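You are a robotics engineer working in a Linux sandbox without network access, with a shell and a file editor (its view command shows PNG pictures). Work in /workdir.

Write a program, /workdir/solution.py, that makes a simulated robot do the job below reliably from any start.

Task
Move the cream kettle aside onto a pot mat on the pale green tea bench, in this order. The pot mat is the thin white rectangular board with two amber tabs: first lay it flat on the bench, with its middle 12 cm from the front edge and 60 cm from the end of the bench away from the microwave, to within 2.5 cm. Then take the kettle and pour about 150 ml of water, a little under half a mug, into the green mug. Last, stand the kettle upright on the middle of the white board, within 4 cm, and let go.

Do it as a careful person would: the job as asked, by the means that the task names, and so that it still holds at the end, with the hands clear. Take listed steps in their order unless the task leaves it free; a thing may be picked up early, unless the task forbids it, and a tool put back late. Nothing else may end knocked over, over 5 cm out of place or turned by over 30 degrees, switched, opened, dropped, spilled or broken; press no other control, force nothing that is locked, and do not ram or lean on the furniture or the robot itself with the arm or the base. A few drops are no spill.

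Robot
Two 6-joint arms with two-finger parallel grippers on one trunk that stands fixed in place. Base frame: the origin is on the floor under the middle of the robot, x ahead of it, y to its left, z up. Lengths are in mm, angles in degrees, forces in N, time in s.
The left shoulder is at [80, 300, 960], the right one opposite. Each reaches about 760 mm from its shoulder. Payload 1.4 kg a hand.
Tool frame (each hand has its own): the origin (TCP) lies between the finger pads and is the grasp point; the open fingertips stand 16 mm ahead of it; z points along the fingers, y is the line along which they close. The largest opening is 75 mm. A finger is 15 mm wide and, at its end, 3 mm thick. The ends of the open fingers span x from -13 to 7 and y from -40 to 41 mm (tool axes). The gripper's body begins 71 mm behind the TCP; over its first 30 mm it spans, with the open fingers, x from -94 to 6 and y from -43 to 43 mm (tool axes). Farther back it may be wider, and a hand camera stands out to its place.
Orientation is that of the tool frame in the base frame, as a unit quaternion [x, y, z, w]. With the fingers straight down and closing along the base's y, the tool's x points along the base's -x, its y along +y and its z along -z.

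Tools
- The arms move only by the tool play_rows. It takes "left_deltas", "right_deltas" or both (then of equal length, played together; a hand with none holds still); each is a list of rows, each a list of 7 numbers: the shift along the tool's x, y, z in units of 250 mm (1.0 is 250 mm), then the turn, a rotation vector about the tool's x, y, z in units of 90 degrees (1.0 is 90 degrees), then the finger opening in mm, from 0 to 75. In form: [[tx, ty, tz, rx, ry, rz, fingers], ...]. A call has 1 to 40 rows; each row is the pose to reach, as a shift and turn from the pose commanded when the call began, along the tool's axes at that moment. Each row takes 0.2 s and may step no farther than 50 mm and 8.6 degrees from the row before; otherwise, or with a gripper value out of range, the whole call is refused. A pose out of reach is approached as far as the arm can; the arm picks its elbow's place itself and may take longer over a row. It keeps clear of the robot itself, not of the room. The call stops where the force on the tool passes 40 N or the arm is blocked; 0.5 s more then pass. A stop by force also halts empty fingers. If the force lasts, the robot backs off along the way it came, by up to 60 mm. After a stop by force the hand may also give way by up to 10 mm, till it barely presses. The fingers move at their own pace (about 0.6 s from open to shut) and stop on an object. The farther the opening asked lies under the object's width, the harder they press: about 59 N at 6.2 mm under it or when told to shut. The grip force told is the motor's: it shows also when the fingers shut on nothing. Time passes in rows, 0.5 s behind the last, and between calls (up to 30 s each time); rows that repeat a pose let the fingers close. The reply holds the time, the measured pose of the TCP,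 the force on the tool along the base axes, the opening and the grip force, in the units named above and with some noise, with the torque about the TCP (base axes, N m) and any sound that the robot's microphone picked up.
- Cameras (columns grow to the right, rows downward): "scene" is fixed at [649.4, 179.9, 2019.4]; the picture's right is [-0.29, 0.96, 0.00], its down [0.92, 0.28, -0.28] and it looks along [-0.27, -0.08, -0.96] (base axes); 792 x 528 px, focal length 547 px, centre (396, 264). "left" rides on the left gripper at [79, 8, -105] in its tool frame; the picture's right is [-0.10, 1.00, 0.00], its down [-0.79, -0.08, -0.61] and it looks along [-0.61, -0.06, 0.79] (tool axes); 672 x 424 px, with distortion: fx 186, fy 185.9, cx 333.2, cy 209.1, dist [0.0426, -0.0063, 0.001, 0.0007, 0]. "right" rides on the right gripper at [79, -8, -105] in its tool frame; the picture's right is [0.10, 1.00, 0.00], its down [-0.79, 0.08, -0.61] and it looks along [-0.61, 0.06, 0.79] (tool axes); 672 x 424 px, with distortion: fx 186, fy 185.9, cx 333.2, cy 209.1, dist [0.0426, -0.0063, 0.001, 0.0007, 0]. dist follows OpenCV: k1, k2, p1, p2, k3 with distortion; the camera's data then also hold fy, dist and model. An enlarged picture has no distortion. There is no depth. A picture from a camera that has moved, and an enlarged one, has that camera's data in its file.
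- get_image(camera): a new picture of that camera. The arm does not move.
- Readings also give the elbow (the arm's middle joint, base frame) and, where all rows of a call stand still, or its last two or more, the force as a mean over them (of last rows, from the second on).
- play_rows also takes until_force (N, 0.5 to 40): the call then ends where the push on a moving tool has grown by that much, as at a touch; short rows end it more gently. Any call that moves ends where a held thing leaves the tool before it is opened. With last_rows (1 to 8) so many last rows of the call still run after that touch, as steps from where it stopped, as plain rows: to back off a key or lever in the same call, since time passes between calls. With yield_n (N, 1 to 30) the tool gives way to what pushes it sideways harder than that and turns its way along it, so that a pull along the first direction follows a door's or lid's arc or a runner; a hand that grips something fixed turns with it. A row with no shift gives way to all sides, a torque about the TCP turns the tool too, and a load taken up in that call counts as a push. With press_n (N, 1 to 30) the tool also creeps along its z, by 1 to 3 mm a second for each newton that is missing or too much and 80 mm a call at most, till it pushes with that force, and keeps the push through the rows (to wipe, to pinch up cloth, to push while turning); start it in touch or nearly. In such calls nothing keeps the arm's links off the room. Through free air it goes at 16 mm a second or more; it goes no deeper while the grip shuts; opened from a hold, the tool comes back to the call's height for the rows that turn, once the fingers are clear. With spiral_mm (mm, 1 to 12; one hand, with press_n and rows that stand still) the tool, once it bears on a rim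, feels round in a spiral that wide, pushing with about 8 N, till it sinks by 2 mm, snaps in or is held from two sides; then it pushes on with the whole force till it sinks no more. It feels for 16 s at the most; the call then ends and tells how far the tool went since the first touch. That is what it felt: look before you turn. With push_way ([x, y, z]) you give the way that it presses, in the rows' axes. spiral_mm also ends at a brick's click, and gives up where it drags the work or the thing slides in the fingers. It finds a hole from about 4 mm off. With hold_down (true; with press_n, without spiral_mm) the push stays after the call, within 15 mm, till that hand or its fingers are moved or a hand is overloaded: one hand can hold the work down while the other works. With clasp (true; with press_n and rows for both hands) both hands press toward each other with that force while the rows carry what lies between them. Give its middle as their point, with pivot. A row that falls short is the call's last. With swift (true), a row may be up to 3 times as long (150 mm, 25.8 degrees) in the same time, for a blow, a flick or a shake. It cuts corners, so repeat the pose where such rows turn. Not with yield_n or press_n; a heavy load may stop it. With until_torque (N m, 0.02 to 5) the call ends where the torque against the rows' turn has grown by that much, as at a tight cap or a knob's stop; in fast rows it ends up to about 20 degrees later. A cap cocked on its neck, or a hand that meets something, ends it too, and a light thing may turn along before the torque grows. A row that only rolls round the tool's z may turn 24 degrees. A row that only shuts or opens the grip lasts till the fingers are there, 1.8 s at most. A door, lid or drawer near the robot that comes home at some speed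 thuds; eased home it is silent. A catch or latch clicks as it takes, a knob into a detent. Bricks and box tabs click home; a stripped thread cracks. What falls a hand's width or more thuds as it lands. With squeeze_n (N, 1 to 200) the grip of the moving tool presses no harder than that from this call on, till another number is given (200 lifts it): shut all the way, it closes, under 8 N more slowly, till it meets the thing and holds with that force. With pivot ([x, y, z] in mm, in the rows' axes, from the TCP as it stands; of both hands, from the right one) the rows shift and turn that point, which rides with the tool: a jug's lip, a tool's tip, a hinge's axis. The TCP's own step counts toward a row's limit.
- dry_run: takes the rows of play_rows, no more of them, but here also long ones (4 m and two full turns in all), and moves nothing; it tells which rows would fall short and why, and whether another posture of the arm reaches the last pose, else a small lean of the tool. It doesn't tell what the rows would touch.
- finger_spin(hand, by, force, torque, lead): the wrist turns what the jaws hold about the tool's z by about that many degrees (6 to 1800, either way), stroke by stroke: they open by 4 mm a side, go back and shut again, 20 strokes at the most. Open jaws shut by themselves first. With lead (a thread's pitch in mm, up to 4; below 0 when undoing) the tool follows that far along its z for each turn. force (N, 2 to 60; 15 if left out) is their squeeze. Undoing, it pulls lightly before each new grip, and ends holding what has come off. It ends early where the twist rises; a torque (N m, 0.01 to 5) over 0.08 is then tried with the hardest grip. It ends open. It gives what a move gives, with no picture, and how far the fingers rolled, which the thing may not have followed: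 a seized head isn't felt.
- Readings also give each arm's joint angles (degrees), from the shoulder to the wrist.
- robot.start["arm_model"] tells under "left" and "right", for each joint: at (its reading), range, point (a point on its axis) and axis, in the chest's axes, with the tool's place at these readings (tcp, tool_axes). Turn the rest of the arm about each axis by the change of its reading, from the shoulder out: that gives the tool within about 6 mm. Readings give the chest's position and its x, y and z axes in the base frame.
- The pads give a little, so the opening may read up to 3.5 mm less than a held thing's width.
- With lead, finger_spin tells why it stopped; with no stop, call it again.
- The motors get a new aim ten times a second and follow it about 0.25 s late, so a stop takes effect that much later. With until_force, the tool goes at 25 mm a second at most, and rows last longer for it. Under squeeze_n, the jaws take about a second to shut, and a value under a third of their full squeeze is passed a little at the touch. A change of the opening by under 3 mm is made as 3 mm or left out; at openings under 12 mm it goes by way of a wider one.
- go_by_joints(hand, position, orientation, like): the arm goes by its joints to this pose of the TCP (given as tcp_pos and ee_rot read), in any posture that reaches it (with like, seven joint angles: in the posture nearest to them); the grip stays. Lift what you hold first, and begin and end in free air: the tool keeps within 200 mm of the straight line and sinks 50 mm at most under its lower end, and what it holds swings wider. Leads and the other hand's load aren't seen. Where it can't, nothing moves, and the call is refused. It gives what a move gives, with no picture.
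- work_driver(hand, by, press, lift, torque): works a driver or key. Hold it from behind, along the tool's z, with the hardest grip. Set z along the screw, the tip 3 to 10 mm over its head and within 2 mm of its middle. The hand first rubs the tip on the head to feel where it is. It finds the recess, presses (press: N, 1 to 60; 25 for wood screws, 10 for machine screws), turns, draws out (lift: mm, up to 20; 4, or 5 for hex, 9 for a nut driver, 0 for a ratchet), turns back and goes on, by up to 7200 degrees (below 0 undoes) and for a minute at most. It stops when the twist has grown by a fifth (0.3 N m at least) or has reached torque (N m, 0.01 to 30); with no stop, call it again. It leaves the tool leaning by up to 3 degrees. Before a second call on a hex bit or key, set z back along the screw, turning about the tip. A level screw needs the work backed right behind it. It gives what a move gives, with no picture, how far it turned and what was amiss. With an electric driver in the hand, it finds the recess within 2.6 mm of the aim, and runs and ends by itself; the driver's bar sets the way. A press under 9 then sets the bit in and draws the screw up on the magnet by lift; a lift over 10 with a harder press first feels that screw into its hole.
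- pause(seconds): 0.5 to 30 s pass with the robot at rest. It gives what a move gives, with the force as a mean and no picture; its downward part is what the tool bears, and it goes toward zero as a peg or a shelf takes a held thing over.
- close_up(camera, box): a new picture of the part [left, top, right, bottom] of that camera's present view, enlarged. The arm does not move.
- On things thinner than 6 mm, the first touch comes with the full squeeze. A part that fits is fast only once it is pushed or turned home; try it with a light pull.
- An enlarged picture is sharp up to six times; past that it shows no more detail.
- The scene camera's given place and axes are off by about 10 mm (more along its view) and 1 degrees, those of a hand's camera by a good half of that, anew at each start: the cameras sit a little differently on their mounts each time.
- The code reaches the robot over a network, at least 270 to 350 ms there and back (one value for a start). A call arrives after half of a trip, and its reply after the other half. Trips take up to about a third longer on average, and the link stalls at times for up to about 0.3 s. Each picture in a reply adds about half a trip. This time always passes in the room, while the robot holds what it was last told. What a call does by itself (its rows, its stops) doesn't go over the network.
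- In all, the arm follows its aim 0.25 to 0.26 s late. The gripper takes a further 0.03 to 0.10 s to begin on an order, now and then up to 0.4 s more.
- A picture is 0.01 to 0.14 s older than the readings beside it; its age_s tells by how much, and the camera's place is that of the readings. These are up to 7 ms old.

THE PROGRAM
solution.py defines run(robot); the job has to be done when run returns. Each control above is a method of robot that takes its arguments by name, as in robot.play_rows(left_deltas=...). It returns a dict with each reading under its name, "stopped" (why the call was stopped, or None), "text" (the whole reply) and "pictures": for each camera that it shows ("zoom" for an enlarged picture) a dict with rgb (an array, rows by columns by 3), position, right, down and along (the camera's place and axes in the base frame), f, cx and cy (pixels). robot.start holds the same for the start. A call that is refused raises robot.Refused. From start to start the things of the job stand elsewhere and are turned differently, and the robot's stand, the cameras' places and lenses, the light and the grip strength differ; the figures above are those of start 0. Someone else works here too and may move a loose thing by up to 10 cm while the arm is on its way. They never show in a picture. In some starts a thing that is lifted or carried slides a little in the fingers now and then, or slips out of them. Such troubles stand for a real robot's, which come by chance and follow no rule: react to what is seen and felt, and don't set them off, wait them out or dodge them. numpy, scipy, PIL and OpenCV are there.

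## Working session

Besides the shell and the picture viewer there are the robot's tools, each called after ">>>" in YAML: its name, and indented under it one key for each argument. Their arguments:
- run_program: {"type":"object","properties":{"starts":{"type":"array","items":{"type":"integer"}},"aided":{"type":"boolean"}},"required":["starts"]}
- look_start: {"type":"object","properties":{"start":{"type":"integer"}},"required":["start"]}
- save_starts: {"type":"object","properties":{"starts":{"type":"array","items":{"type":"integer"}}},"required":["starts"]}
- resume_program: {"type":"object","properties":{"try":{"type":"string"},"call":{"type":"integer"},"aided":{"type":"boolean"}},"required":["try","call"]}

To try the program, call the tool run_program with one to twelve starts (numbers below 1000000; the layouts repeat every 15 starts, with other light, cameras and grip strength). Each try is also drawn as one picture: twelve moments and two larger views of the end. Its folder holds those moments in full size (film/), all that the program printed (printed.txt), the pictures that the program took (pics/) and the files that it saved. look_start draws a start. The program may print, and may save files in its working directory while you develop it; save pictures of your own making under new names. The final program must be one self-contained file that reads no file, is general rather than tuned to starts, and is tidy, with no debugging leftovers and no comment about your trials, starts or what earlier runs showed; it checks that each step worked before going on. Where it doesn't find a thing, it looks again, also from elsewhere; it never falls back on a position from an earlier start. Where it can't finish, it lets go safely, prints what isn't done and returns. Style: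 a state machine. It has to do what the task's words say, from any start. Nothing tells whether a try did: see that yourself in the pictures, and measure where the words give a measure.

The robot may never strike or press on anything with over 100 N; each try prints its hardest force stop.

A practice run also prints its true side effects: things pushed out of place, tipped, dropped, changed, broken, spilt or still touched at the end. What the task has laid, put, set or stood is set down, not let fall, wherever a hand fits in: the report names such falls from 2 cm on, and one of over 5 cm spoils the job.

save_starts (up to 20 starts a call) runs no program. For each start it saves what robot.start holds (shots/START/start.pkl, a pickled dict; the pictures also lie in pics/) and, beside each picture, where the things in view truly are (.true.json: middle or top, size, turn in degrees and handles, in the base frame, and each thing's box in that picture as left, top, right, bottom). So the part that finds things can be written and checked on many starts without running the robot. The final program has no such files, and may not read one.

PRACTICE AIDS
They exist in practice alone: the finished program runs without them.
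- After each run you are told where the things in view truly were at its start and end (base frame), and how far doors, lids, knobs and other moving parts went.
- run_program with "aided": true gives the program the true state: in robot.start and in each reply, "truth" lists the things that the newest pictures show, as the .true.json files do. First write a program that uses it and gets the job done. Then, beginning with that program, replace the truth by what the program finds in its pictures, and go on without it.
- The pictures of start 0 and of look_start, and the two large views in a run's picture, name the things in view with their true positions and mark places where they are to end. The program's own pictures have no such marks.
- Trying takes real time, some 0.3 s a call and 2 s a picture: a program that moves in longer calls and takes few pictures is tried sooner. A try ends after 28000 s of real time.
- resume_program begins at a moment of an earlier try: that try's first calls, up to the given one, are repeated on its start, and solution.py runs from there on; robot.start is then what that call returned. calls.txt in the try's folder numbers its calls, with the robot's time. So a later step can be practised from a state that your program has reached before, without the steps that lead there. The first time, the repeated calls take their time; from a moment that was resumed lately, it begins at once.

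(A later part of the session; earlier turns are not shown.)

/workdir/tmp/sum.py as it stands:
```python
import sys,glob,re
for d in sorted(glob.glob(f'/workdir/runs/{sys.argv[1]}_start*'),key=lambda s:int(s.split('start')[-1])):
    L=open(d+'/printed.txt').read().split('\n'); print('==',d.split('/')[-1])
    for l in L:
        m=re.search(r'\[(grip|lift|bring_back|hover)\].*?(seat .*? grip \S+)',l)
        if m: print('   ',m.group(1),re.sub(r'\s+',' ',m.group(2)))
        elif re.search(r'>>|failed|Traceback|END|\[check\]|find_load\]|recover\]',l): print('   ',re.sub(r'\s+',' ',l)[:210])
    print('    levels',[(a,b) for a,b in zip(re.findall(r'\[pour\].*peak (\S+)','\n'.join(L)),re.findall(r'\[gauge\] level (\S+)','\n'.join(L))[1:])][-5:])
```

>>> run_program:
  starts: [57,58,59,63,67,70]
  aided: true

```text
start 57: the program ran to its end; ended at 228 s after 92 calls; force stops 0; side effects: none; picture: runs/051_start57/film.png
truly, at the start (base frame, mm): place mat blank middle [383.0, -130.0, 902.0], turned -90.0 degrees; tea bench top [608.0, 100.0, 900.0], turned -90.0 degrees; kettle middle [688.0, 87.0, 1014.0], turned -90.0 degrees; mug middle [425.0, 200.0, 947.0], turned 108.0 degrees; microwave timer dial middle [438.0, 417.0, 997.0], turned to 0.0 degrees (shut 0.0, open 300.0); teaspoon middle [370.0, -458.0, 907.0], turned -90.0 degrees; microwave power dial middle [438.0, 417.0, 1094.0], turned to 180.0 degrees (shut 0.0, open 180.0); kitchen scale tare button middle [442.0, -493.0, 919.0], slid to -0.0 (shut 0.0, open 2.0); kitchen scale middle [528.0, -438.0, 909.0], turned -90.0 degrees; tea bench first drawer middle [511.0, 430.0, 797.0], slid to 0.0 (shut 0.0, open 320.0); microwave door middle [466.0, 646.0, 1041.0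], turned to 0.0 degrees (shut 0.0, open 100.0); kettle switch middle [591.0, 63.0, 938.0], turned to 0.0 degrees (shut 0.0, open 14.0); tea bench second drawer middle [511.0, -230.0, 797.0], slid to 0.0 (shut 0.0, open 320.0); toaster browning dial middle [540.0, -168.0, 938.0], turned to 100.0 degrees (shut 0.0, open 250.0); kitchen door lever middle [-31.0, 563.0, 1021.0], turned to -0.0 degrees (shut 0.0, open 40.0); kettle lid middle [689.0, 115.0, 1115.0], turned to -0.0 degrees (shut 0.0, open 82.0)
truly, at the end (base frame, mm): place mat blank middle [451.0, -41.0, 902.0], turned -89.0 degrees; tea bench top [608.0, 100.0, 900.0], turned -90.0 degrees; kettle middle [441.0, -68.0, 1002.0], turned -99.0 degrees; mug middle [425.0, 200.0, 947.0], turned 108.0 degrees; kettle switch middle [342.0, -77.0, 926.0], turned to 0.0 degrees (shut 0.0, open 14.0); kettle lid middle [446.0, -40.0, 1103.0], turned to -0.0 degrees (shut 0.0, open 82.0); teaspoon middle [370.0, -458.0, 907.0], turned -90.0 degrees; kitchen scale tare button middle [442.0, -493.0, 919.0], slid to -0.0 (shut 0.0, open 2.0); toaster browning dial middle [540.0, -168.0, 938.0], turned to 100.0 degrees (shut 0.0, open 250.0); kitchen scale middle [528.0, -438.0, 909.0], turned -90.0 degrees; tea bench second drawer middle [511.0, -230.0, 797.0], slid to 0.0 (shut 0.0, open 320.0); toaster lever middle [649.0, -138.0, 1026.0], slid to -0.0 (shut 0.0, open 76.0); toaster middle [680.0, -138.0, 995.0], turned -90.0 degrees
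truly, parts that move: microwave timer dial turns from 0 (shut) to 300 (open) degrees: 0 at the start, 0 to 0 on the way, 0 at the end; microwave power dial turns from 0 (shut) to 180 (open) degrees: 180 at the start, 180 to 180 on the way, 180 at the end; kitchen scale tare button slides from 0 (shut) to 2 (open) mm: -0 at the start, -0 to -0 on the way, -0 at the end; tea bench first drawer slides from 0 (shut) to 320 (open) mm: 0 at the start, 0 to 0 on the way, 0 at the end; microwave door turns from 0 (shut) to 100 (open) degrees: 0 at the start, 0 to 0 on the way, 0 at the end; kettle switch turns from 0 (shut) to 14 (open) degrees: 0 at the start, 0 to 0 on the way, 0 at the end; tea bench second drawer slides from 0 (shut) to 320 (open) mm: 0 at the start, 0 to 0 on the way, 0 at the end; toaster browning dial turns from 0 (shut) to 250 (open) degrees: 100 at the start, 100 to 100 on the way, 100 at the end
k 83.3
81 192.7 [aim] mug err [-12.2   0.7] lip true [-67.9 -25.4  65.2] est [-64.  -22.9  67.2] tilt 50.4 rot err [ 0.2 -0.2  0.8] Mug@s80:0.57/82 Mug@r81:0.70/81 Kettle@s80:0.65/93 Kettle@r81:0.74/145
82 192.7 [gauge] level 44.5 Mug@r82:0.74/81 W 44.5:0.147 seen 4.0
85 205.2 [bring_back] K [197.7 147.9 997.7] tilt 50.4 est-true [-7.2 -3.6  0.4] [0.4 0.  0.4] seat [   9.8 -132.7  101.3] [-5.6 -0.7 -2.8] grip 60.2 trk [-1.9  1.8  3.5] lead 28 gap 20.7 Mat@s85:0.77/122 Mat@s85:0.77/122
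87 213.9 [hover] K [408.6 -21.6 966.8] tilt 3.9 est-true [-12.7   0.2  11.1] [-0.   0.5  1.2] seat [  14.  -124.5  108.2] [-8.3 -0.5 -1.7] grip 60.0 trk [-1.8  0.4 -3.3] lead 63 gap 20.7 Kettle@s87:0.70/112 Mat@s87:0.67/65 Mat@s87:0.67/65
91 227.5 [set_down] 
92 227.5 [check] mat true [1. 9.] yaw -89.0 kettle-mat [-5.2  4.7  2.2] tilt 0.1 Kettle@s92:0.71/181 Mat@s92:0.41/66! Mat@s92:0.27/52!
All done.


                                                                                                                                                                                                                                                                                                                                                                                                                                                                                                                                                                                                                                                                                                                                                                                                                                                                                                                                                                                                                                                                                                                                                                                                                                                                                                                                                                                                                                                                                                                                                            
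END 227.5 level 44.5 peak 83.2 todo [] {'survey': 3, 'slide_mat': 2, 'aim': 9, 'gauge': 8, 'pour': 7}

start 58: the program ran to its end; ended at 213 s after 83 calls; force stops 0; side effects: none; picture: runs/051_start58/film.png
truly, at the start (base frame, mm): place mat blank middle [472.0, -237.0, 902.0], turned -90.0 degrees; tea bench top [608.0, 100.0, 900.0], turned -90.0 degrees; kettle middle [688.0, 87.0, 1014.0], turned -90.0 degrees; mug middle [447.0, 234.0, 947.0], turned 135.0 degrees; microwave timer dial middle [438.0, 417.0, 997.0], turned to 0.0 degrees (shut 0.0, open 300.0); microwave power dial middle [438.0, 417.0, 1094.0], turned to 180.0 degrees (shut 0.0, open 180.0); teaspoon middle [417.0, -520.0, 907.0], turned -90.0 degrees; kitchen scale tare button middle [489.0, -555.0, 919.0], slid to -0.0 (shut 0.0, open 2.0); tea bench first drawer middle [511.0, 430.0, 797.0], slid to 0.0 (shut 0.0, open 320.0); kitchen scale middle [575.0, -500.0, 909.0], turned -90.0 degrees; microwave door middle [466.0, 646.0, 1041.0], turned to 0.0 degrees (shut 0.0, open 100.0); kettle switch middle [591.0, 63.0, 938.0], turned to 0.0 degrees (shut 0.0, open 14.0); kitchen door lever middle [-31.0, 563.0, 1021.0], turned to -0.0 degrees (shut 0.0, open 40.0); kettle lid middle [689.0, 115.0, 1115.0], turned to -0.0 degrees (shut 0.0, open 82.0); tea bench second drawer middle [511.0, -230.0, 797.0], slid to 0.0 (shut 0.0, open 320.0); toaster browning dial middle [587.0, -230.0, 938.0], turned to 100.0 degrees (shut 0.0, open 250.0)
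truly, at the end (base frame, mm): place mat blank middle [449.0, -53.0, 902.0], turned -92.0 degrees; tea bench top [608.0, 100.0, 900.0], turned -90.0 degrees; kettle middle [441.0, -77.0, 1002.0], turned -102.0 degrees; mug middle [447.0, 234.0, 947.0], turned 135.0 degrees; kettle switch middle [341.0, -80.0, 926.0], turned to 0.0 degrees (shut 0.0, open 14.0); kettle lid middle [447.0, -50.0, 1103.0], turned to -0.0 degrees (shut 0.0, open 82.0); teaspoon middle [417.0, -520.0, 907.0], turned -90.0 degrees; toaster cancel button middle [590.0, -170.0, 938.0], slid to -0.0 (shut 0.0, open 2.0); kitchen scale tare button middle [489.0, -555.0, 919.0], slid to -0.0 (shut 0.0, open 2.0); tea bench second drawer middle [511.0, -230.0, 797.0], slid to 0.0 (shut 0.0, open 320.0); kitchen scale middle [575.0, -500.0, 909.0], turned -90.0 degrees; toaster lever middle [696.0, -200.0, 1026.0], slid to -0.0 (shut 0.0, open 76.0); toaster middle [727.0, -200.0, 995.0], turned -90.0 degrees
truly, parts that move: microwave timer dial turns from 0 (shut) to 300 (open) degrees: 0 at the start, 0 to 0 on the way, 0 at the end; microwave power dial turns from 0 (shut) to 180 (open) degrees: 180 at the start, 180 to 180 on the way, 180 at the end; kitchen scale tare button slides from 0 (shut) to 2 (open) mm: -0 at the start, -0 to -0 on the way, -0 at the end; tea bench first drawer slides from 0 (shut) to 320 (open) mm: 0 at the start, 0 to 0 on the way, 0 at the end; microwave door turns from 0 (shut) to 100 (open) degrees: 0 at the start, 0 to 0 on the way, 0 at the end; kettle switch turns from 0 (shut) to 14 (open) degrees: 0 at the start, 0 to 0 on the way, 0 at the end; kitchen door lever turns from 0 (shut) to 40 (open) degrees: -0 at the start, -0 to -0 on the way, -0 at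 the end; kettle lid turns from 0 (shut) to 82 (open) degrees: -0 at the start, -0 to -0 on the way, -0 at the end
.5 peak 84.5
72 176.5 [aim] mug err [12.3 -4.6] lip true [-58.8 -24.7  91.3] est [-57.9 -21.8  89.8] tilt 47.5 rot err [ 0.5  0.3 -0. ] Mug@s71:0.68/62 Mug@r72:0.58/82 Kettle@s71:0.74/133 Kettle@r72:0.63/83
73 176.5 [gauge] level 47.0 Mug@r73:0.65/80 W 47.0:0.132 seen 4.0
76 189.1 [bring_back] K [ 240.2  160.8 1011.7] tilt 47.9 est-true [15.3 -2.5 -2.2] [ 0.5 -0.7 -0.3] seat [  39.1 -115.4  108.9] [ -1.4 -12.5   5.8] grip 57.5 trk [-4.2 -0.5 13. ] lead 46 gap 18.5 Mat@s76:0.82/122 Mat@s76:0.82/122
78 198.0 [hover] K [394.1 -77.3 957.5] tilt 2.3 est-true [  5.7 -11.8  12.6] [-0.3  0.  -0.1] seat [  45.7 -122.1  107.6] [  0.3 -14.9   3.3] grip 57.9 trk [-1.7  4.   3.3] lead 58 gap 18.5 Kettle@s78:0.66/93 Mat@s78:0.76/76 Mat@s78:0.76/76
82 211.9 [set_down] 
83 211.9 [check] mat true [-1. -3.] yaw -92.0 kettle-mat [-1.7  7.6  2.4] tilt 0.2 Kettle@s83:0.63/111 Mat@s83:0.64/72 Mat@s83:0.64/72
All done.


                                                                                                                                                                                                                                                                                                                                                                                                                                                                                                                                                                                                                                                                                                                                                                                                                                                                                                                                                                                                                                                                                                                                                                                                                                                                                                                                                                                                                             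                                                                                                                               
END 211.9 level 47.0 peak 84.5 todo [] {'survey': 2, 'aim': 10, 'gauge': 8, 'pour': 7}

start 59: the program ran to its end; ended at 204 s after 76 calls; force stops 0; side effects: none; picture: runs/051_start59/film.png
truly, at the start (base frame, mm): place mat blank middle [395.0, -211.0, 902.0], turned -90.0 degrees; tea bench top [608.0, 150.0, 900.0], turned -90.0 degrees; kettle middle [688.0, 137.0, 1014.0], turned -90.0 degrees; mug middle [494.0, 305.0, 947.0], turned -66.0 degrees; teaspoon middle [402.0, -470.0, 907.0], turned -90.0 degrees; microwave timer dial middle [438.0, 467.0, 997.0], turned to 0.0 degrees (shut 0.0, open 300.0); microwave power dial middle [438.0, 467.0, 1094.0], turned to 180.0 degrees (shut 0.0, open 180.0); kitchen scale tare button middle [474.0, -505.0, 919.0], slid to -0.0 (shut 0.0, open 2.0); kitchen scale middle [560.0, -450.0, 909.0], turned -90.0 degrees; kettle switch middle [591.0, 113.0, 938.0], turned to 0.0 degrees (shut 0.0, open 14.0); tea bench first drawer middle [511.0, 480.0, 797.0], slid to 0.0 (shut 0.0, open 320.0); kettle lid middle [689.0, 165.0, 1115.0], turned to -0.0 degrees (shut 0.0, open 82.0); kettle base middle [688.0, 168.0, 911.0], turned -90.0 degrees; microwave door middle [466.0, 696.0, 1041.0], turned to 0.0 degrees (shut 0.0, open 100.0)
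truly, at the end (base frame, mm): place mat blank middle [436.0, 9.0, 902.0], turned -91.0 degrees; tea bench top [608.0, 150.0, 900.0], turned -90.0 degrees; kettle middle [430.0, -16.0, 1002.0], turned -96.0 degrees; mug middle [494.0, 305.0, 947.0], turned -66.0 degrees; kettle switch middle [332.0, -31.0, 926.0], turned to 0.0 degrees (shut 0.0, open 14.0); kettle lid middle [433.0, 11.0, 1103.0], turned to -0.0 degrees (shut 0.0, open 82.0); teaspoon middle [402.0, -470.0, 907.0], turned -90.0 degrees; kitchen scale tare button middle [474.0, -505.0, 919.0], slid to -0.0 (shut 0.0, open 2.0); toaster cancel button middle [575.0, -120.0, 938.0], slid to -0.0 (shut 0.0, open 2.0); toaster browning dial middle [572.0, -180.0, 938.0], turned to 100.0 degrees (shut 0.0, open 250.0); tea bench second drawer middle [511.0, -180.0, 797.0], slid to 0.0 (shut 0.0, open 320.0); kitchen scale middle [560.0, -450.0, 909.0], turned -90.0 degrees; toaster lever middle [681.0, -150.0, 1026.0], slid to -0.0 (shut 0.0, open 76.0); toaster middle [712.0, -150.0, 995.0], turned -90.0 degrees
truly, parts that move: microwave timer dial turns from 0 (shut) to 300 (open) degrees: 0 at the start, 0 to 0 on the way, 0 at the end; microwave power dial turns from 0 (shut) to 180 (open) degrees: 180 at the start, 180 to 180 on the way, 180 at the end; kitchen scale tare button slides from 0 (shut) to 2 (open) mm: -0 at the start, -0 to -0 on the way, -0 at the end; kettle switch turns from 0 (shut) to 14 (open) degrees: 0 at the start, 0 to 0 on the way, 0 at the end; tea bench first drawer slides from 0 (shut) to 320 (open) mm: 0 at the start, 0 to 0 on the way, 0 at the end; kettle lid turns from 0 (shut) to 82 (open) degrees: -0 at the start, -0 to -0 on the way, -0 at the end; microwave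 door turns from 0 (shut) to 100 (open) degrees: 0 at the start, 0 to 0 on the way, 0 at the end; toaster browning dial turns from 0 (shut) to 250 (open) degrees: 100 at the start, 100 to 100 on the way, 100 at the end
d 34 gap 21.2 peak 82.4
66 168.2 [aim] mug err [ 5.2 -9.8] lip true [-61.5 -26.2  69. ] est [-61.8 -23.   67.5] tilt 50.5 rot err [ 0.4 -0.5 -0.2] Mug@s65:0.67/83 Mug@r66:0.56/82 Kettle@s65:0.66/87 Kettle@r66:0.59/77
67 168.2 [gauge] level 49.0 Mug@r67:0.66/83 W 49.0:0.119 seen 4.0
69 180.1 [bring_back] K [ 287.   198.4 1000.7] tilt 50.5 est-true [ 8.6 -8.  -2.9] [-0.  -0.6  0.3] seat [   9.3 -127.7   97.6] [ 0.6  1.  -5. ] grip 58.0 trk [-2.3  0.1  3. ] lead 34 gap 21.2 Mat@s69:0.83/122 Mat@s69:0.83/122
71 189.1 [hover] K [396.3  25.6 966.3] tilt 4.1 est-true [6.1 0.5 7.7] [-0.2 -0.3  0.2] seat [  12.4 -123.   103.5] [-1.6  1.9 -4.2] grip 58.0 trk [-2.4  1.8 -5.4] lead 48 gap 21.2 Kettle@s71:0.68/101 Mat@s71:0.74/65 Mat@s71:0.74/65
75 202.9 [set_down] 
76 202.9 [check] mat true [-14.   9.] yaw -91.0 kettle-mat [-2.5  5.1  1.7] tilt 0.1 Kettle@s76:0.64/117 Mat@s76:0.65/66 Mat@s76:0.65/66
All done.


                                                                                                                                                                                                                                                                                                                                                                                                                                                                                                                                                                                                                                                                                                                                                                                                                                                                                                                                                                                                                                                                                                                                                                                                                                                                                                                    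                                                                                                                                                                                                                                        
END 202.9 level 49.0 peak 82.4 todo [] {'survey': 2, 'aim': 8, 'gauge': 7, 'pour': 6}

start 63: the program ran to its end; ended at 212 s after 81 calls; force stops 0; side effects: none; picture: runs/051_start63/film.png
truly, at the start (base frame, mm): place mat blank middle [436.0, -195.0, 902.0], turned -90.0 degrees; tea bench top [608.0, 100.0, 900.0], turned -90.0 degrees; kettle middle [688.0, 87.0, 1014.0], turned -90.0 degrees; mug middle [488.0, 242.0, 947.0], turned -6.0 degrees; teaspoon middle [370.0, -461.0, 907.0], turned -90.0 degrees; microwave power dial middle [438.0, 417.0, 1094.0], turned to 180.0 degrees (shut 0.0, open 180.0); kitchen scale tare button middle [442.0, -496.0, 919.0], slid to -0.0 (shut 0.0, open 2.0); kitchen scale middle [528.0, -441.0, 909.0], turned -90.0 degrees; tea bench first drawer middle [511.0, 430.0, 797.0], slid to 0.0 (shut 0.0, open 320.0); microwave door middle [466.0, 646.0, 1041.0], turned to 0.0 degrees (shut 0.0, open 100.0); kettle switch middle [591.0, 63.0, 938.0], turned to 0.0 degrees (shut 0.0, open 14.0); kitchen door lever middle [-31.0, 563.0, 1021.0], turned to -0.0 degrees (shut 0.0, open 40.0); tea bench second drawer middle [511.0, -230.0, 797.0], slid to 0.0 (shut 0.0, open 320.0); toaster browning dial middle [540.0, -171.0, 938.0], turned to 100.0 degrees (shut 0.0, open 250.0); kettle lid middle [689.0, 115.0, 1115.0], turned to -0.0 degrees (shut 0.0, open 82.0); kettle base middle [688.0, 118.0, 911.0], turned -90.0 degrees
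truly, at the end (base frame, mm): place mat blank middle [449.0, -58.0, 902.0], turned -91.0 degrees; tea bench top [608.0, 100.0, 900.0], turned -90.0 degrees; kettle middle [436.0, -79.0, 1002.0], turned -105.0 degrees; mug middle [488.0, 242.0, 947.0], turned -6.0 degrees; kettle switch middle [336.0, -78.0, 926.0], turned to 0.0 degrees (shut 0.0, open 14.0); kettle lid middle [443.0, -52.0, 1103.0], turned to -0.0 degrees (shut 0.0, open 82.0); teaspoon middle [370.0, -461.0, 907.0], turned -90.0 degrees; kitchen scale tare button middle [442.0, -496.0, 919.0], slid to -0.0 (shut 0.0, open 2.0); toaster cancel button middle [543.0, -111.0, 938.0], slid to -0.0 (shut 0.0, open 2.0); kitchen scale middle [528.0, -441.0, 909.0], turned -90.0 degrees; tea bench second drawer middle [511.0, -230.0, 797.0], slid to 0.0 (shut 0.0, open 320.0); toaster lever middle [649.0, -141.0, 1026.0], slid to -0.0 (shut 0.0, open 76.0); toaster middle [680.0, -141.0, 995.0], turned -90.0 degrees
truly, parts that move: microwave power dial turns from 0 (shut) to 180 (open) degrees: 180 at the start, 180 to 180 on the way, 180 at the end; kitchen scale tare button slides from 0 (shut) to 2 (open) mm: -0 at the start, -0 to -0 on the way, -0 at the end; tea bench first drawer slides from 0 (shut) to 320 (open) mm: 0 at the start, 0 to 0 on the way, 0 at the end; microwave door turns from 0 (shut) to 100 (open) degrees: 0 at the start, 0 to 0 on the way, 0 at the end; kettle switch turns from 0 (shut) to 14 (open) degrees: 0 at the start, 0 to 0 on the way, 0 at the end; kitchen door lever turns from 0 (shut) to 40 (open) degrees: -0 at the start, -0 to -0 on the way, -0 at the end; tea bench second drawer slides from 0 (shut) to 320 (open) mm: 0 at the start, 0 to 0 on the way, 0 at the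 end; toaster browning dial turns from 0 (shut) to 250 (open) degrees: 100 at the start, 100 to 100 on the way, 100 at the end
.2] lead 37 gap 22.6 peak 84.7
71 177.9 [aim] mug err [ 2.4 -8.6] lip true [-63.8 -22.2  72.4] est [-62.5 -20.8  73.7] tilt 49.8 rot err [ 0.  -0.1  0.9] Mug@s70:0.66/61 Mug@r71:0.63/82 Kettle@s70:0.70/117 Kettle@r71:0.68/70
72 177.9 [gauge] level 49.0 Mug@r72:0.71/82 W 49.0:0.138 seen 4.0
74 189.4 [bring_back] K [ 256.8  157.2 1002.7] tilt 49.8 est-true [ 4.3 -8.8  0.3] [0.9 0.7 0.6] seat [  14.8 -109.6   93.5] [-0.3  8.8  1. ] grip 56.3 trk [0.1 0.6 5.2] lead 37 gap 22.6 Mat@s74:0.83/122 Mat@s74:0.83/122
76 198.3 [hover] K [415.  -54.7 936.5] tilt 3.0 est-true [ 5.6 -3.6 18.8] [ 3.9 -2.3  3.8] seat [  22.1 -115.3  102.1] [4.7 5.8 6.7] grip 55.9 trk [-2.6  8.5 -5.6] lead 59 gap 21.1 Kettle@s76:0.53/124 Mat@s76:0.77/77 Mat@s76:0.77/77
80 211.7 [set_down] 
81 211.7 [check] mat true [-1. -8.] yaw -91.0 kettle-mat [-5.6 10.2  2.2] tilt 0.2 Kettle@s81:0.67/165 Mat@s81:0.63/63 Mat@s81:0.63/63
All done.


                                                                                                                                                                                                                                                                                                                                                                                                                                                                                                                                                                                                                                                                                                                                                                                                                                                                                                                                                                                                                                                                                                                                                                                                                                                                                                                                                                                                                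                                                                                                                                            
END 211.7 level 49.0 peak 84.9 todo [] {'survey': 2, 'aim': 9, 'gauge': 8, 'pour': 7}

start 67: the program ran to its end; ended at 212 s after 82 calls; force stops 0; side effects: none; picture: runs/051_start67/film.png
truly, at the start (base frame, mm): place mat blank middle [386.0, -129.0, 902.0], turned -90.0 degrees; tea bench top [608.0, 200.0, 900.0], turned -90.0 degrees; kettle middle [688.0, 187.0, 1014.0], turned -90.0 degrees; mug middle [410.0, 287.0, 947.0], turned -102.0 degrees; teaspoon middle [370.0, -390.0, 907.0], turned -90.0 degrees; kitchen scale tare button middle [442.0, -425.0, 919.0], slid to -0.0 (shut 0.0, open 2.0); microwave timer dial middle [438.0, 517.0, 997.0], turned to 0.0 degrees (shut 0.0, open 300.0); microwave power dial middle [438.0, 517.0, 1094.0], turned to 180.0 degrees (shut 0.0, open 180.0); kitchen scale middle [528.0, -370.0, 909.0], turned -90.0 degrees; kettle switch middle [591.0, 163.0, 938.0], turned to 0.0 degrees (shut 0.0, open 14.0); tea bench first drawer middle [511.0, 530.0, 797.0], slid to 0.0 (shut 0.0, open 320.0); kettle lid middle [689.0, 215.0, 1115.0], turned to -0.0 degrees (shut 0.0, open 82.0); kettle base middle [688.0, 218.0, 911.0], turned -90.0 degrees; toaster cancel button middle [543.0, -40.0, 938.0], slid to -0.0 (shut 0.0, open 2.0)
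truly, at the end (base frame, mm): place mat blank middle [446.0, 67.0, 902.0], turned -91.0 degrees; tea bench top [608.0, 200.0, 900.0], turned -90.0 degrees; kettle middle [432.0, 46.0, 1002.0], turned -102.0 degrees; mug middle [410.0, 287.0, 947.0], turned -102.0 degrees; kettle switch middle [333.0, 43.0, 926.0], turned to 0.0 degrees (shut 0.0, open 14.0); kettle lid middle [439.0, 73.0, 1103.0], turned to -0.0 degrees (shut 0.0, open 82.0); teaspoon middle [370.0, -390.0, 907.0], turned -90.0 degrees; kitchen scale tare button middle [442.0, -425.0, 919.0], slid to -0.0 (shut 0.0, open 2.0); toaster browning dial middle [540.0, -100.0, 938.0], turned to 100.0 degrees (shut 0.0, open 250.0); kitchen scale middle [528.0, -370.0, 909.0], turned -90.0 degrees; toaster lever middle [649.0, -70.0, 1026.0], slid to -0.0 (shut 0.0, open 76.0); tea bench second drawer middle [511.0, -130.0, 797.0], slid to 0.0 (shut 0.0, open 320.0); toaster middle [680.0, -70.0, 995.0], turned -90.0 degrees
truly, parts that move: kitchen scale tare button slides from 0 (shut) to 2 (open) mm: -0 at the start, -0 to -0 on the way, -0 at the end; microwave timer dial turns from 0 (shut) to 300 (open) degrees: 0 at the start, 0 to 0 on the way, 0 at the end; microwave power dial turns from 0 (shut) to 180 (open) degrees: 180 at the start, 180 to 180 on the way, 180 at the end; kettle switch turns from 0 (shut) to 14 (open) degrees: 0 at the start, 0 to 0 on the way, 0 at the end; tea bench first drawer slides from 0 (shut) to 320 (open) mm: 0 at the start, 0 to 0 on the way, 0 at the end; kettle lid turns from 0 (shut) to 82 (open) degrees: -0 at the start, -0 to -0 on the way, -0 at the end; toaster cancel button slides from 0 (shut) to 2 (open) mm: -0 at the start, -0 to -0 on the way, -0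 at the end; toaster browning dial turns from 0 (shut) to 250 (open) degrees: 100 at the start, 100 to 100 on the way, 100 at the end
p 19.6 peak 84.1
71 175.2 [aim] mug err [13.6 -6.8] lip true [-54.3 -26.3  85. ] est [-56.5 -22.   85.6] tilt 48.2 rot err [-0.2  1.3  0.5] Mug@s70:0.58/84 Mug@r71:0.61/82 Kettle@s70:0.59/86 Kettle@r71:0.67/83
72 175.2 [gauge] level 49.0 Mug@r72:0.69/82 W 49.0:0.128 seen 4.0
75 188.6 [bring_back] K [ 222.   179.8 1008.8] tilt 48.6 est-true [12.7  1.1  1.1] [ 1.   0.8 -0.7] seat [  34.  -117.5  115.6] [  2.1 -11.8   4.3] grip 52.5 trk [-3.4 -0.9 13.9] lead 47 gap 19.6 Mat@s75:0.82/122 Mat@s75:0.82/122
77 197.4 [hover] K [413.3  73.6 953.6] tilt 3.0 est-true [11.3 -4.1 17.6] [-0.5  0.4 -1.1] seat [  28.8 -123.   115.5] [  1.6 -12.8   3.3] grip 51.9 trk [ 0.   3.5 -6.9] lead 46 gap 19.3 Kettle@s77:0.76/146 Mat@s77:0.72/67 Mat@s77:0.72/67
81 211.0 [set_down] 
82 211.0 [check] mat true [-4. 17.] yaw -91.0 kettle-mat [-7.6 10.5  2.3] tilt 0.3 Kettle@s82:0.74/182 Mat@s82:0.50/65 Mat@s82:0.50/65
All done.


                                                                                                                                                                                                                                                                                                                                                                                                                                                                                                                                                                                                                                                                                                                                                                                                                                                                                                                                                                                                                                                                                                                                                                                                                                                                                                                                                                                                         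                                                                                                                                                   
END 211.0 level 49.0 peak 84.5 todo [] {'survey': 2, 'aim': 9, 'gauge': 8, 'pour': 7}

start 70: the program ran to its end; ended at 222 s after 86 calls; force stops 0; side effects: none; picture: runs/051_start70/film.png
truly, at the start (base frame, mm): place mat blank middle [500.0, -113.0, 902.0], turned -90.0 degrees; tea bench top [608.0, 200.0, 900.0], turned -90.0 degrees; kettle middle [688.0, 187.0, 1014.0], turned -90.0 degrees; mug middle [472.0, 335.0, 947.0], turned 75.0 degrees; teaspoon middle [416.0, -420.0, 907.0], turned -90.0 degrees; microwave timer dial middle [438.0, 517.0, 997.0], turned to 0.0 degrees (shut 0.0, open 300.0); microwave power dial middle [438.0, 517.0, 1094.0], turned to 180.0 degrees (shut 0.0, open 180.0); kitchen scale tare button middle [488.0, -455.0, 919.0], slid to -0.0 (shut 0.0, open 2.0); kettle switch middle [591.0, 163.0, 938.0], turned to 0.0 degrees (shut 0.0, open 14.0); kitchen scale middle [574.0, -400.0, 909.0], turned -90.0 degrees; tea bench first drawer middle [511.0, 530.0, 797.0], slid to 0.0 (shut 0.0, open 320.0); kettle lid middle [689.0, 215.0, 1115.0], turned to -0.0 degrees (shut 0.0, open 82.0); kettle base middle [688.0, 218.0, 911.0], turned -90.0 degrees
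truly, at the end (base frame, mm): place mat blank middle [449.0, 47.0, 902.0], turned -92.0 degrees; tea bench top [608.0, 200.0, 900.0], turned -90.0 degrees; kettle middle [441.0, 18.0, 1002.0], turned -97.0 degrees; mug middle [472.0, 335.0, 947.0], turned 75.0 degrees; kettle switch middle [342.0, 6.0, 926.0], turned to 0.0 degrees (shut 0.0, open 14.0); kettle lid middle [445.0, 46.0, 1103.0], turned to -0.0 degrees (shut 0.0, open 82.0); teaspoon middle [416.0, -420.0, 907.0], turned -90.0 degrees; kitchen scale tare button middle [488.0, -455.0, 919.0], slid to -0.0 (shut 0.0, open 2.0); toaster cancel button middle [589.0, -70.0, 938.0], slid to -0.0 (shut 0.0, open 2.0); toaster browning dial middle [586.0, -130.0, 938.0], turned to 100.0 degrees (shut 0.0, open 250.0); tea bench second drawer middle [511.0, -130.0, 797.0], slid to 0.0 (shut 0.0, open 320.0); kitchen scale middle [574.0, -400.0, 909.0], turned -90.0 degrees; toaster lever middle [695.0, -100.0, 1026.0], slid to -0.0 (shut 0.0, open 76.0); toaster middle [726.0, -100.0, 995.0], turned -90.0 degrees
truly, parts that move: microwave timer dial turns from 0 (shut) to 300 (open) degrees: 0 at the start, 0 to 0 on the way, 0 at the end; microwave power dial turns from 0 (shut) to 180 (open) degrees: 180 at the start, 180 to 180 on the way, 180 at the end; kitchen scale tare button slides from 0 (shut) to 2 (open) mm: -0 at the start, -0 to -0 on the way, -0 at the end; kettle switch turns from 0 (shut) to 14 (open) degrees: 0 at the start, 0 to 0 on the way, 0 at the end; tea bench first drawer slides from 0 (shut) to 320 (open) mm: 0 at the start, 0 to 0 on the way, 0 at the end; kettle lid turns from 0 (shut) to 82 (open) degrees: -0 at the start, -0 to -0 on the way, -0 at the end; toaster browning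 dial turns from 0 (shut) to 250 (open) degrees: 100 at the start, 100 to 100 on the way, 100 at the end; toaster cancel button slides from 0 (shut) to 2 (open) mm: -0 at the start, -0 to -0 on the way, -0 at the end
2.0
75 186.0 [aim] mug err [  5.7 -12.2] lip true [-63.9 -25.5  69.1] est [-62.3 -25.3  70.4] tilt 50.5 rot err [0.7 0.4 0.5] Mug@s74:0.66/82 Mug@r75:0.58/82 Kettle@s74:0.64/117 Kettle@r75:0.59/71
76 186.0 [gauge] level 49.5 Mug@r76:0.68/82 W 49.5:0.117 seen 4.0
79 198.6 [bring_back] K [ 264.4  200.1 1001.7] tilt 50.4 est-true [  7.  -12.3  -2.2] [ 1.   0.  -0.2] seat [   7.4 -131.2  102.2] [-0.4  1.4 -4.6] grip 51.3 trk [-4.  -1.9  4.7] lead 32 gap 21.1 Mat@s79:0.82/122 Mat@s79:0.82/122
81 207.4 [hover] K [407.6  65.4 972.7] tilt 3.5 est-true [  3.6 -11.3   3.9] [0.8 0.2 0.3] seat [  10.6 -128.   107.2] [-2.6  1.  -4. ] grip 51.1 trk [-1.7  2.4 -0.8] lead 50 gap 21.1 Kettle@s81:0.66/134 Mat@s81:0.74/80 Mat@s81:0.74/80
85 221.0 [set_down] 
86 221.0 [check] mat true [-1. -3.] yaw -92.0 kettle-mat [-4.9  2.1  2. ] tilt 0.1 Kettle@s86:0.66/120 Mat@s86:0.64/70 Mat@s86:0.64/70
All done.


                                                                                                                                                                                                                                                                                                                                                                                                                                                                                                                                                                                                                                                                                                                                                                                                                                                                                                                                                                                                                                                                                                                                                                                                                                                                                                                                      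                                                                                                                                                                                                                      
END 221.0 level 49.5 peak 82.0 todo [] {'survey': 3, 'slide_mat': 2, 'aim': 8, 'gauge': 7, 'pour': 6}
```

```bash
cd /workdir && python3 tmp/sum.py 051 | grep -v -e 'lift seat' -e 'bring_back seat'
```

```text
== 051_start57
    grip seat [ 15.1 -125.3 107.1] [-8.6 -1.8 -1.9] grip 60.5
    hover seat [ 14. -124.5 108.2] [-8.3 -0.5 -1.7] grip 60.0
    92 227.5 [check] mat true [1. 9.] yaw -89.0 kettle-mat [-5.2 4.7 2.2] tilt 0.1 Kettle@s92:0.71/181 Mat@s92:0.41/66! Mat@s92:0.27/52!
    END 227.5 level 44.5 peak 83.2 todo [] {'survey': 3, 'slide_mat': 2, 'aim': 9, 'gauge': 8, 'pour': 7}
    levels [('74.6', '0.0'), ('78.3', '19.5'), ('81.9', '38.0'), ('82.6', '42.0'), ('83.3', '44.5')]
== 051_start58
    grip seat [ 24.5 -123.9 88.1] [-0.2 -0.2 -1.8] grip 57.8
    hover seat [ 45.7 -122.1 107.6] [ 0.3 -14.9 3.3] grip 57.9
    83 211.9 [check] mat true [-1. -3.] yaw -92.0 kettle-mat [-1.7 7.6 2.4] tilt 0.2 Kettle@s83:0.63/111 Mat@s83:0.64/72 Mat@s83:0.64/72
    END 211.9 level 47.0 peak 84.5 todo [] {'survey': 2, 'aim': 10, 'gauge': 8, 'pour': 7}
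    levels [('74.4', '0.0'), ('78.1', '10.5'), ('81.6', '25.5'), ('84.0', '41.5'), ('84.5', '47.0')]
== 051_start59
    grip seat [ 12.1 -123. 101.3] [-1.6 0.1 -4.4] grip 57.7
    hover seat [ 12.4 -123. 103.5] [-1.6 1.9 -4.2] grip 58.0
    76 202.9 [check] mat true [-14. 9.] yaw -91.0 kettle-mat [-2.5 5.1 1.7] tilt 0.1 Kettle@s76:0.64/117 Mat@s76:0.65/66 Mat@s76:0.65/66
    END 202.9 level 49.0 peak 82.4 todo [] {'survey': 2, 'aim': 8, 'gauge': 7, 'pour': 6}
    levels [('70.7', '0.0'), ('74.4', '0.0'), ('78.0', '18.5'), ('81.7', '39.5'), ('82.4', '49.0')]
== 051_start63
    grip seat [ 18.1 -127.3 77.1] [ 2.8 2. -4.8] grip 56.0
    hover seat [ 22.1 -115.3 102.1] [4.7 5.8 6.7] grip 55.9
    81 211.7 [check] mat true [-1. -8.] yaw -91.0 kettle-mat [-5.6 10.2 2.2] tilt 0.2 Kettle@s81:0.67/165 Mat@s81:0.63/63 Mat@s81:0.63/63
    END 211.7 level 49.0 peak 84.9 todo [] {'survey': 2, 'aim': 9, 'gauge': 8, 'pour': 7}
    levels [('74.0', '0.0'), ('78.1', '10.0'), ('81.3', '25.0'), ('84.3', '41.5'), ('84.7', '49.0')]
== 051_start67
    grip seat [ 16.3 -126.6 99. ] [ 3. -0.2 -2.5] grip 52.2
    hover seat [ 28.8 -123. 115.5] [ 1.6 -12.8 3.3] grip 51.9
    82 211.0 [check] mat true [-4. 17.] yaw -91.0 kettle-mat [-7.6 10.5 2.3] tilt 0.3 Kettle@s82:0.74/182 Mat@s82:0.50/65 Mat@s82:0.50/65
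    END 211.0 level 49.0 peak 84.5 todo [] {'survey': 2, 'aim': 9, 'gauge': 8, 'pour': 7}
    levels [('74.1', '0.0'), ('78.0', '10.5'), ('81.3', '26.0'), ('84.0', '42.0'), ('84.1', '49.0')]
== 051_start70
    grip seat [ 11.9 -123.3 106.1] [-2.4 -0.8 -4.2] grip 50.9
    hover seat [ 10.6 -128. 107.2] [-2.6 1. -4. ] grip 51.1
    86 221.0 [check] mat true [-1. -3.] yaw -92.0 kettle-mat [-4.9 2.1 2. ] tilt 0.1 Kettle@s86:0.66/120 Mat@s86:0.64/70 Mat@s86:0.64/70
    END 221.0 level 49.5 peak 82.0 todo [] {'survey': 3, 'slide_mat': 2, 'aim': 8, 'gauge': 7, 'pour': 6}
    levels [('70.8', '0.0'), ('74.4', '0.0'), ('77.9', '19.5'), ('81.6', '40.5'), ('82.0', '49.5')]
```

```bash
cd /workdir; ls; ls runs | tail -20; cat runs/051_start59/printed.txt | head -80
```

```text
__pycache__
build.py
dbg.py
dev.py
exp1.py
exp2.py
exp3.py
exp4.py
exp5.py
exp6.py
exp7.py
exp8.py
exp9.py
lib.py
mock.py
mont.py
pics
runs
shots
solution.py
src
start0
tmp
045_start45
045_start46
045_start47
045_start49
045_start50
045_start51
045_start53
045_start54
045_start56
046_start54
047_start54
048_start54
049_start11
050_start11
051_start57
051_start58
051_start59
051_start63
051_start67
051_start70
3 7.2 [survey] mat true [ -55. -211.] yaw -90.0 est [ -48.6 -211.5] Mat@s2:0.83/120 Mat@r3:0.77/94 Bench@r3:0.57/102
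10 33.9 [slide_mat] mat true [-14.   9.] yaw -91.0 Mat@s6:0.74/90 Mat@s6:0.74/90
14 51.7 [survey] mat true [-14.   9.] yaw -91.0 est [-10.   4.] Mat@s12:0.83/122 Mat@r13:0.80/122 Bench@r13:0.61/104
15 51.7 [find_mug] mug err [ 3.  -1.1] Mug@s15:0.50/83
17 62.4 [find_kettle] K [688. 168. 916.] est-true [4.  3.  7.6] [-0.  -0.   0.6] tcp-in-K [-170.4  -86.3  158.1] gap 52.1 Kettle@s16:0.64/182
26 74.2 [approach] K [690.7 165.7 915.9] est-true [1.  1.4 2.2] [-1.4 -0.5 -4.1] tcp-in-K [  13.2 -118.2  101.8] gap 52.1 Kettle@l18:0.74/166 Kettle@l20:0.78/150 Kettle@l22:0.72/121
28 76.5 [grip] K [691.7 167.8 915.9] est-true [0.8 0.6 1.5] [-1.8  2.1 -1.1] tcp-in-K [  12.1 -123.   101.3] gap 21.2 seat [  12.1 -123.   101.3] [-1.6  0.1 -4.4] grip 57.7 trk [-0.9 -3.2 -0.8] lead 18 gap 21.2 Kettle@l28:0.63/51
29 86.5 [lift] lip true [-63.1 -31.1 131. ] est [-57.5 -28.1 142.7] tilt 53.5 rot err [ 2.5  1.1 -1.8] seat [  10.5 -129.2   97.6] [ 0.8  1.2 -5. ] grip 58.0 trk [-0.   0.1  1.8] lead 44 gap 21.2
33 98.3 [line_up] lip true [-62.3 -31.8 129.8] est [-57.6 -28.  142.7] tilt 53.9 rot err [ 2.9  1.  -1.6] trk [-0.   0.3  1.8] lead 44 gap 21.2 bearing -42 view [  43.7   37.1   32.7   16.3   43.  -107.3]
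36 102.8 [aim] mug err [ 8.3 -5.8] lip true [-60.3 -27.5  63.7] est [-63.2 -23.4  60.1] tilt 51.8 rot err [ 0.5 -0.2 -0.6] Mug@s34:0.67/83 Mug@r35:0.57/82 Kettle@s34:0.69/108 Kettle@r35:0.58/48
38 102.8 [aim] mug err [ 6.2 -7.6] lip true [-60.2 -27.5  64.9] est [-60.3 -24.2  65.3] tilt 51.4 rot err [ 0.3 -0.4  0. ] Mug@s37:0.67/83 Mug@r38:0.56/82 Kettle@s37:0.66/87 Kettle@r38:0.60/76
40 102.8 [gauge] level 0.0 Mug@r39:0.66/82 W 16.0:0.009 seen 4.0 Mug@s40:0.70/83 W 21.0:0.006 seen 4.0
41 113.9 [pour] lip true [-63.2 -26.6  59.7] est [-64.  -23.6  60.2] tilt 51.8 rot err [0.4 0.1 0.3] trk [-0.3  0.6  0.4] lead 36 gap 21.2 peak 67.0
43 113.9 [aim] mug err [ 6.1 -9.5] lip true [-63.2 -26.6  59.7] est [-63.9 -22.9  58.3] tilt 51.8 rot err [ 0.4 -0.   0. ] Mug@s42:0.67/83 Mug@r43:0.57/82 Kettle@s42:0.66/89 Kettle@r43:0.60/76
45 113.9 [gauge] level 0.0 Mug@r44:0.66/82 W 15.5:0.008 seen 4.0 Mug@s45:0.70/83 W 22.0:0.006 seen 4.0
46 125.1 [pour] lip true [-63.7 -28.6  60.6] est [-63.9 -24.5  59.9] tilt 52.1 rot err [ 0.6 -0.4  0. ] trk [-0.7 -0.1  0.6] lead 36 gap 21.2 peak 70.7
48 125.1 [aim] mug err [ 6.  -9.7] lip true [-63.7 -28.6  60.6] est [-64.4 -24.6  59.9] tilt 52.1 rot err [ 0.6 -0.4  0.2] Mug@s47:0.67/83 Mug@r48:0.56/82 Kettle@s47:0.67/90 Kettle@r48:0.60/75
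50 125.1 [gauge] level 0.0 Mug@r49:0.66/82 W 16.5:0.009 seen 4.0 Mug@s50:0.70/83 W 24.5:0.006 seen 4.0
51 136.3 [pour] lip true [-60.8 -27.3  61.7] est [-62.8 -23.9  60.4] tilt 51.8 rot err [ 0.5 -0.3  0.5] trk [-0.2  0.   0.6] lead 36 gap 21.2 peak 74.4
53 136.3 [aim] mug err [ 5.7 -7.8] lip true [-60.8 -27.3  61.7] est [-62.  -24.3  62.7] tilt 51.8 rot err [ 0.6 -0.2  0.5] Mug@s52:0.67/83 Mug@r53:0.57/82 Kettle@s52:0.65/89 Kettle@r53:0.60/76
55 136.3 [gauge] level 0.0 Mug@r54:0.67/82 W 5.5:0.009 seen 4.0 Mug@s55:0.70/83 W 22.0:0.007 seen 4.0
56 147.3 [pour] lip true [-61.3 -28.   59.7] est [-63.  -24.9  60.5] tilt 51.8 rot err [ 0.6 -0.3  0.7] trk [-1.8 -0.3  0.3] lead 36 gap 21.2 peak 78.0
58 147.3 [aim] mug err [ 5.8 -9.9] lip true [-62.2 -27.3  59.7] est [-63.1 -23.6  58.4] tilt 51.8 rot err [ 0.6 -0.2 -0. ] Mug@s57:0.67/83 Mug@r58:0.57/82 Kettle@s57:0.66/88 Kettle@r58:0.62/75
59 147.3 [gauge] level 18.5 Mug@r59:0.66/82 W 18.5:0.100 seen 4.0
60 157.8 [pour] lip true [-60.1 -27.   72.1] est [-61.3 -22.7  70.5] tilt 50.5 rot err [ 0.6 -0.3  0.1] trk [-1.8 -0.2  5.7] lead 31 gap 21.2 peak 81.7
62 157.8 [aim] mug err [ 5.9 -9.6] lip true [-60.1 -27.   72.1] est [-61.1 -23.4  70.9] tilt 50.5 rot err [ 0.6 -0.4  0.2] Mug@s61:0.67/83 Mug@r62:0.56/82 Kettle@s61:0.68/87 Kettle@r62:0.58/73
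63 157.8 [gauge] level 39.5 Mug@r63:0.66/82 W 39.5:0.122 seen 4.0
64 168.2 [pour] lip true [-61.5 -26.2  69. ] est [-61.8 -23.1  67.2] tilt 50.5 rot err [ 0.4 -0.6 -0.2] trk [-2.3  0.1  3. ] lead 34 gap 21.2 peak 82.4
66 168.2 [aim] mug err [ 5.2 -9.8] lip true [-61.5 -26.2  69. ] est [-61.8 -23.   67.5] tilt 50.5 rot err [ 0.4 -0.5 -0.2] Mug@s65:0.67/83 Mug@r66:0.56/82 Kettle@s65:0.66/87 Kettle@r66:0.59/77
67 168.2 [gauge] level 49.0 Mug@r67:0.66/83 W 49.0:0.119 seen 4.0
69 180.1 [bring_back] K [ 287.   198.4 1000.7] tilt 50.5 est-true [ 8.6 -8.  -2.9] [-0.  -0.6  0.3] seat [   9.3 -127.7   97.6] [ 0.6  1.  -5. ] grip 58.0 trk [-2.3  0.1  3. ] lead 34 gap 21.2 Mat@s69:0.83/122 Mat@s69:0.83/122
71 189.1 [hover] K [396.3  25.6 966.3] tilt 4.1 est-true [6.1 0.5 7.7] [-0.2 -0.3  0.2] seat [  12.4 -123.   103.5] [-1.6  1.9 -4.2] grip 58.0 trk [-2.4  1.8 -5.4] lead 48 gap 21.2 Kettle@s71:0.68/101 Mat@s71:0.74/65 Mat@s71:0.74/65
75 202.9 [set_down] 
76 202.9 [check] mat true [-14.   9.] yaw -91.0 kettle-mat [-2.5  5.1  1.7] tilt 0.1 Kettle@s76:0.64/117 Mat@s76:0.65/66 Mat@s76:0.65/66
All done.


                                                                                                                                                                                                                                                                                                                                                                                                                                                                                                                                                                                                                                                                                                                                                                                                                                                                                                                                                                                                                                                                                                                                                                                                                                                                                                                                             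                                                                                                                                                                                                               
END 202.9 level 49.0 peak 82.4 todo [] {'survey': 2, 'aim': 8, 'gauge': 7, 'pour': 6}
```

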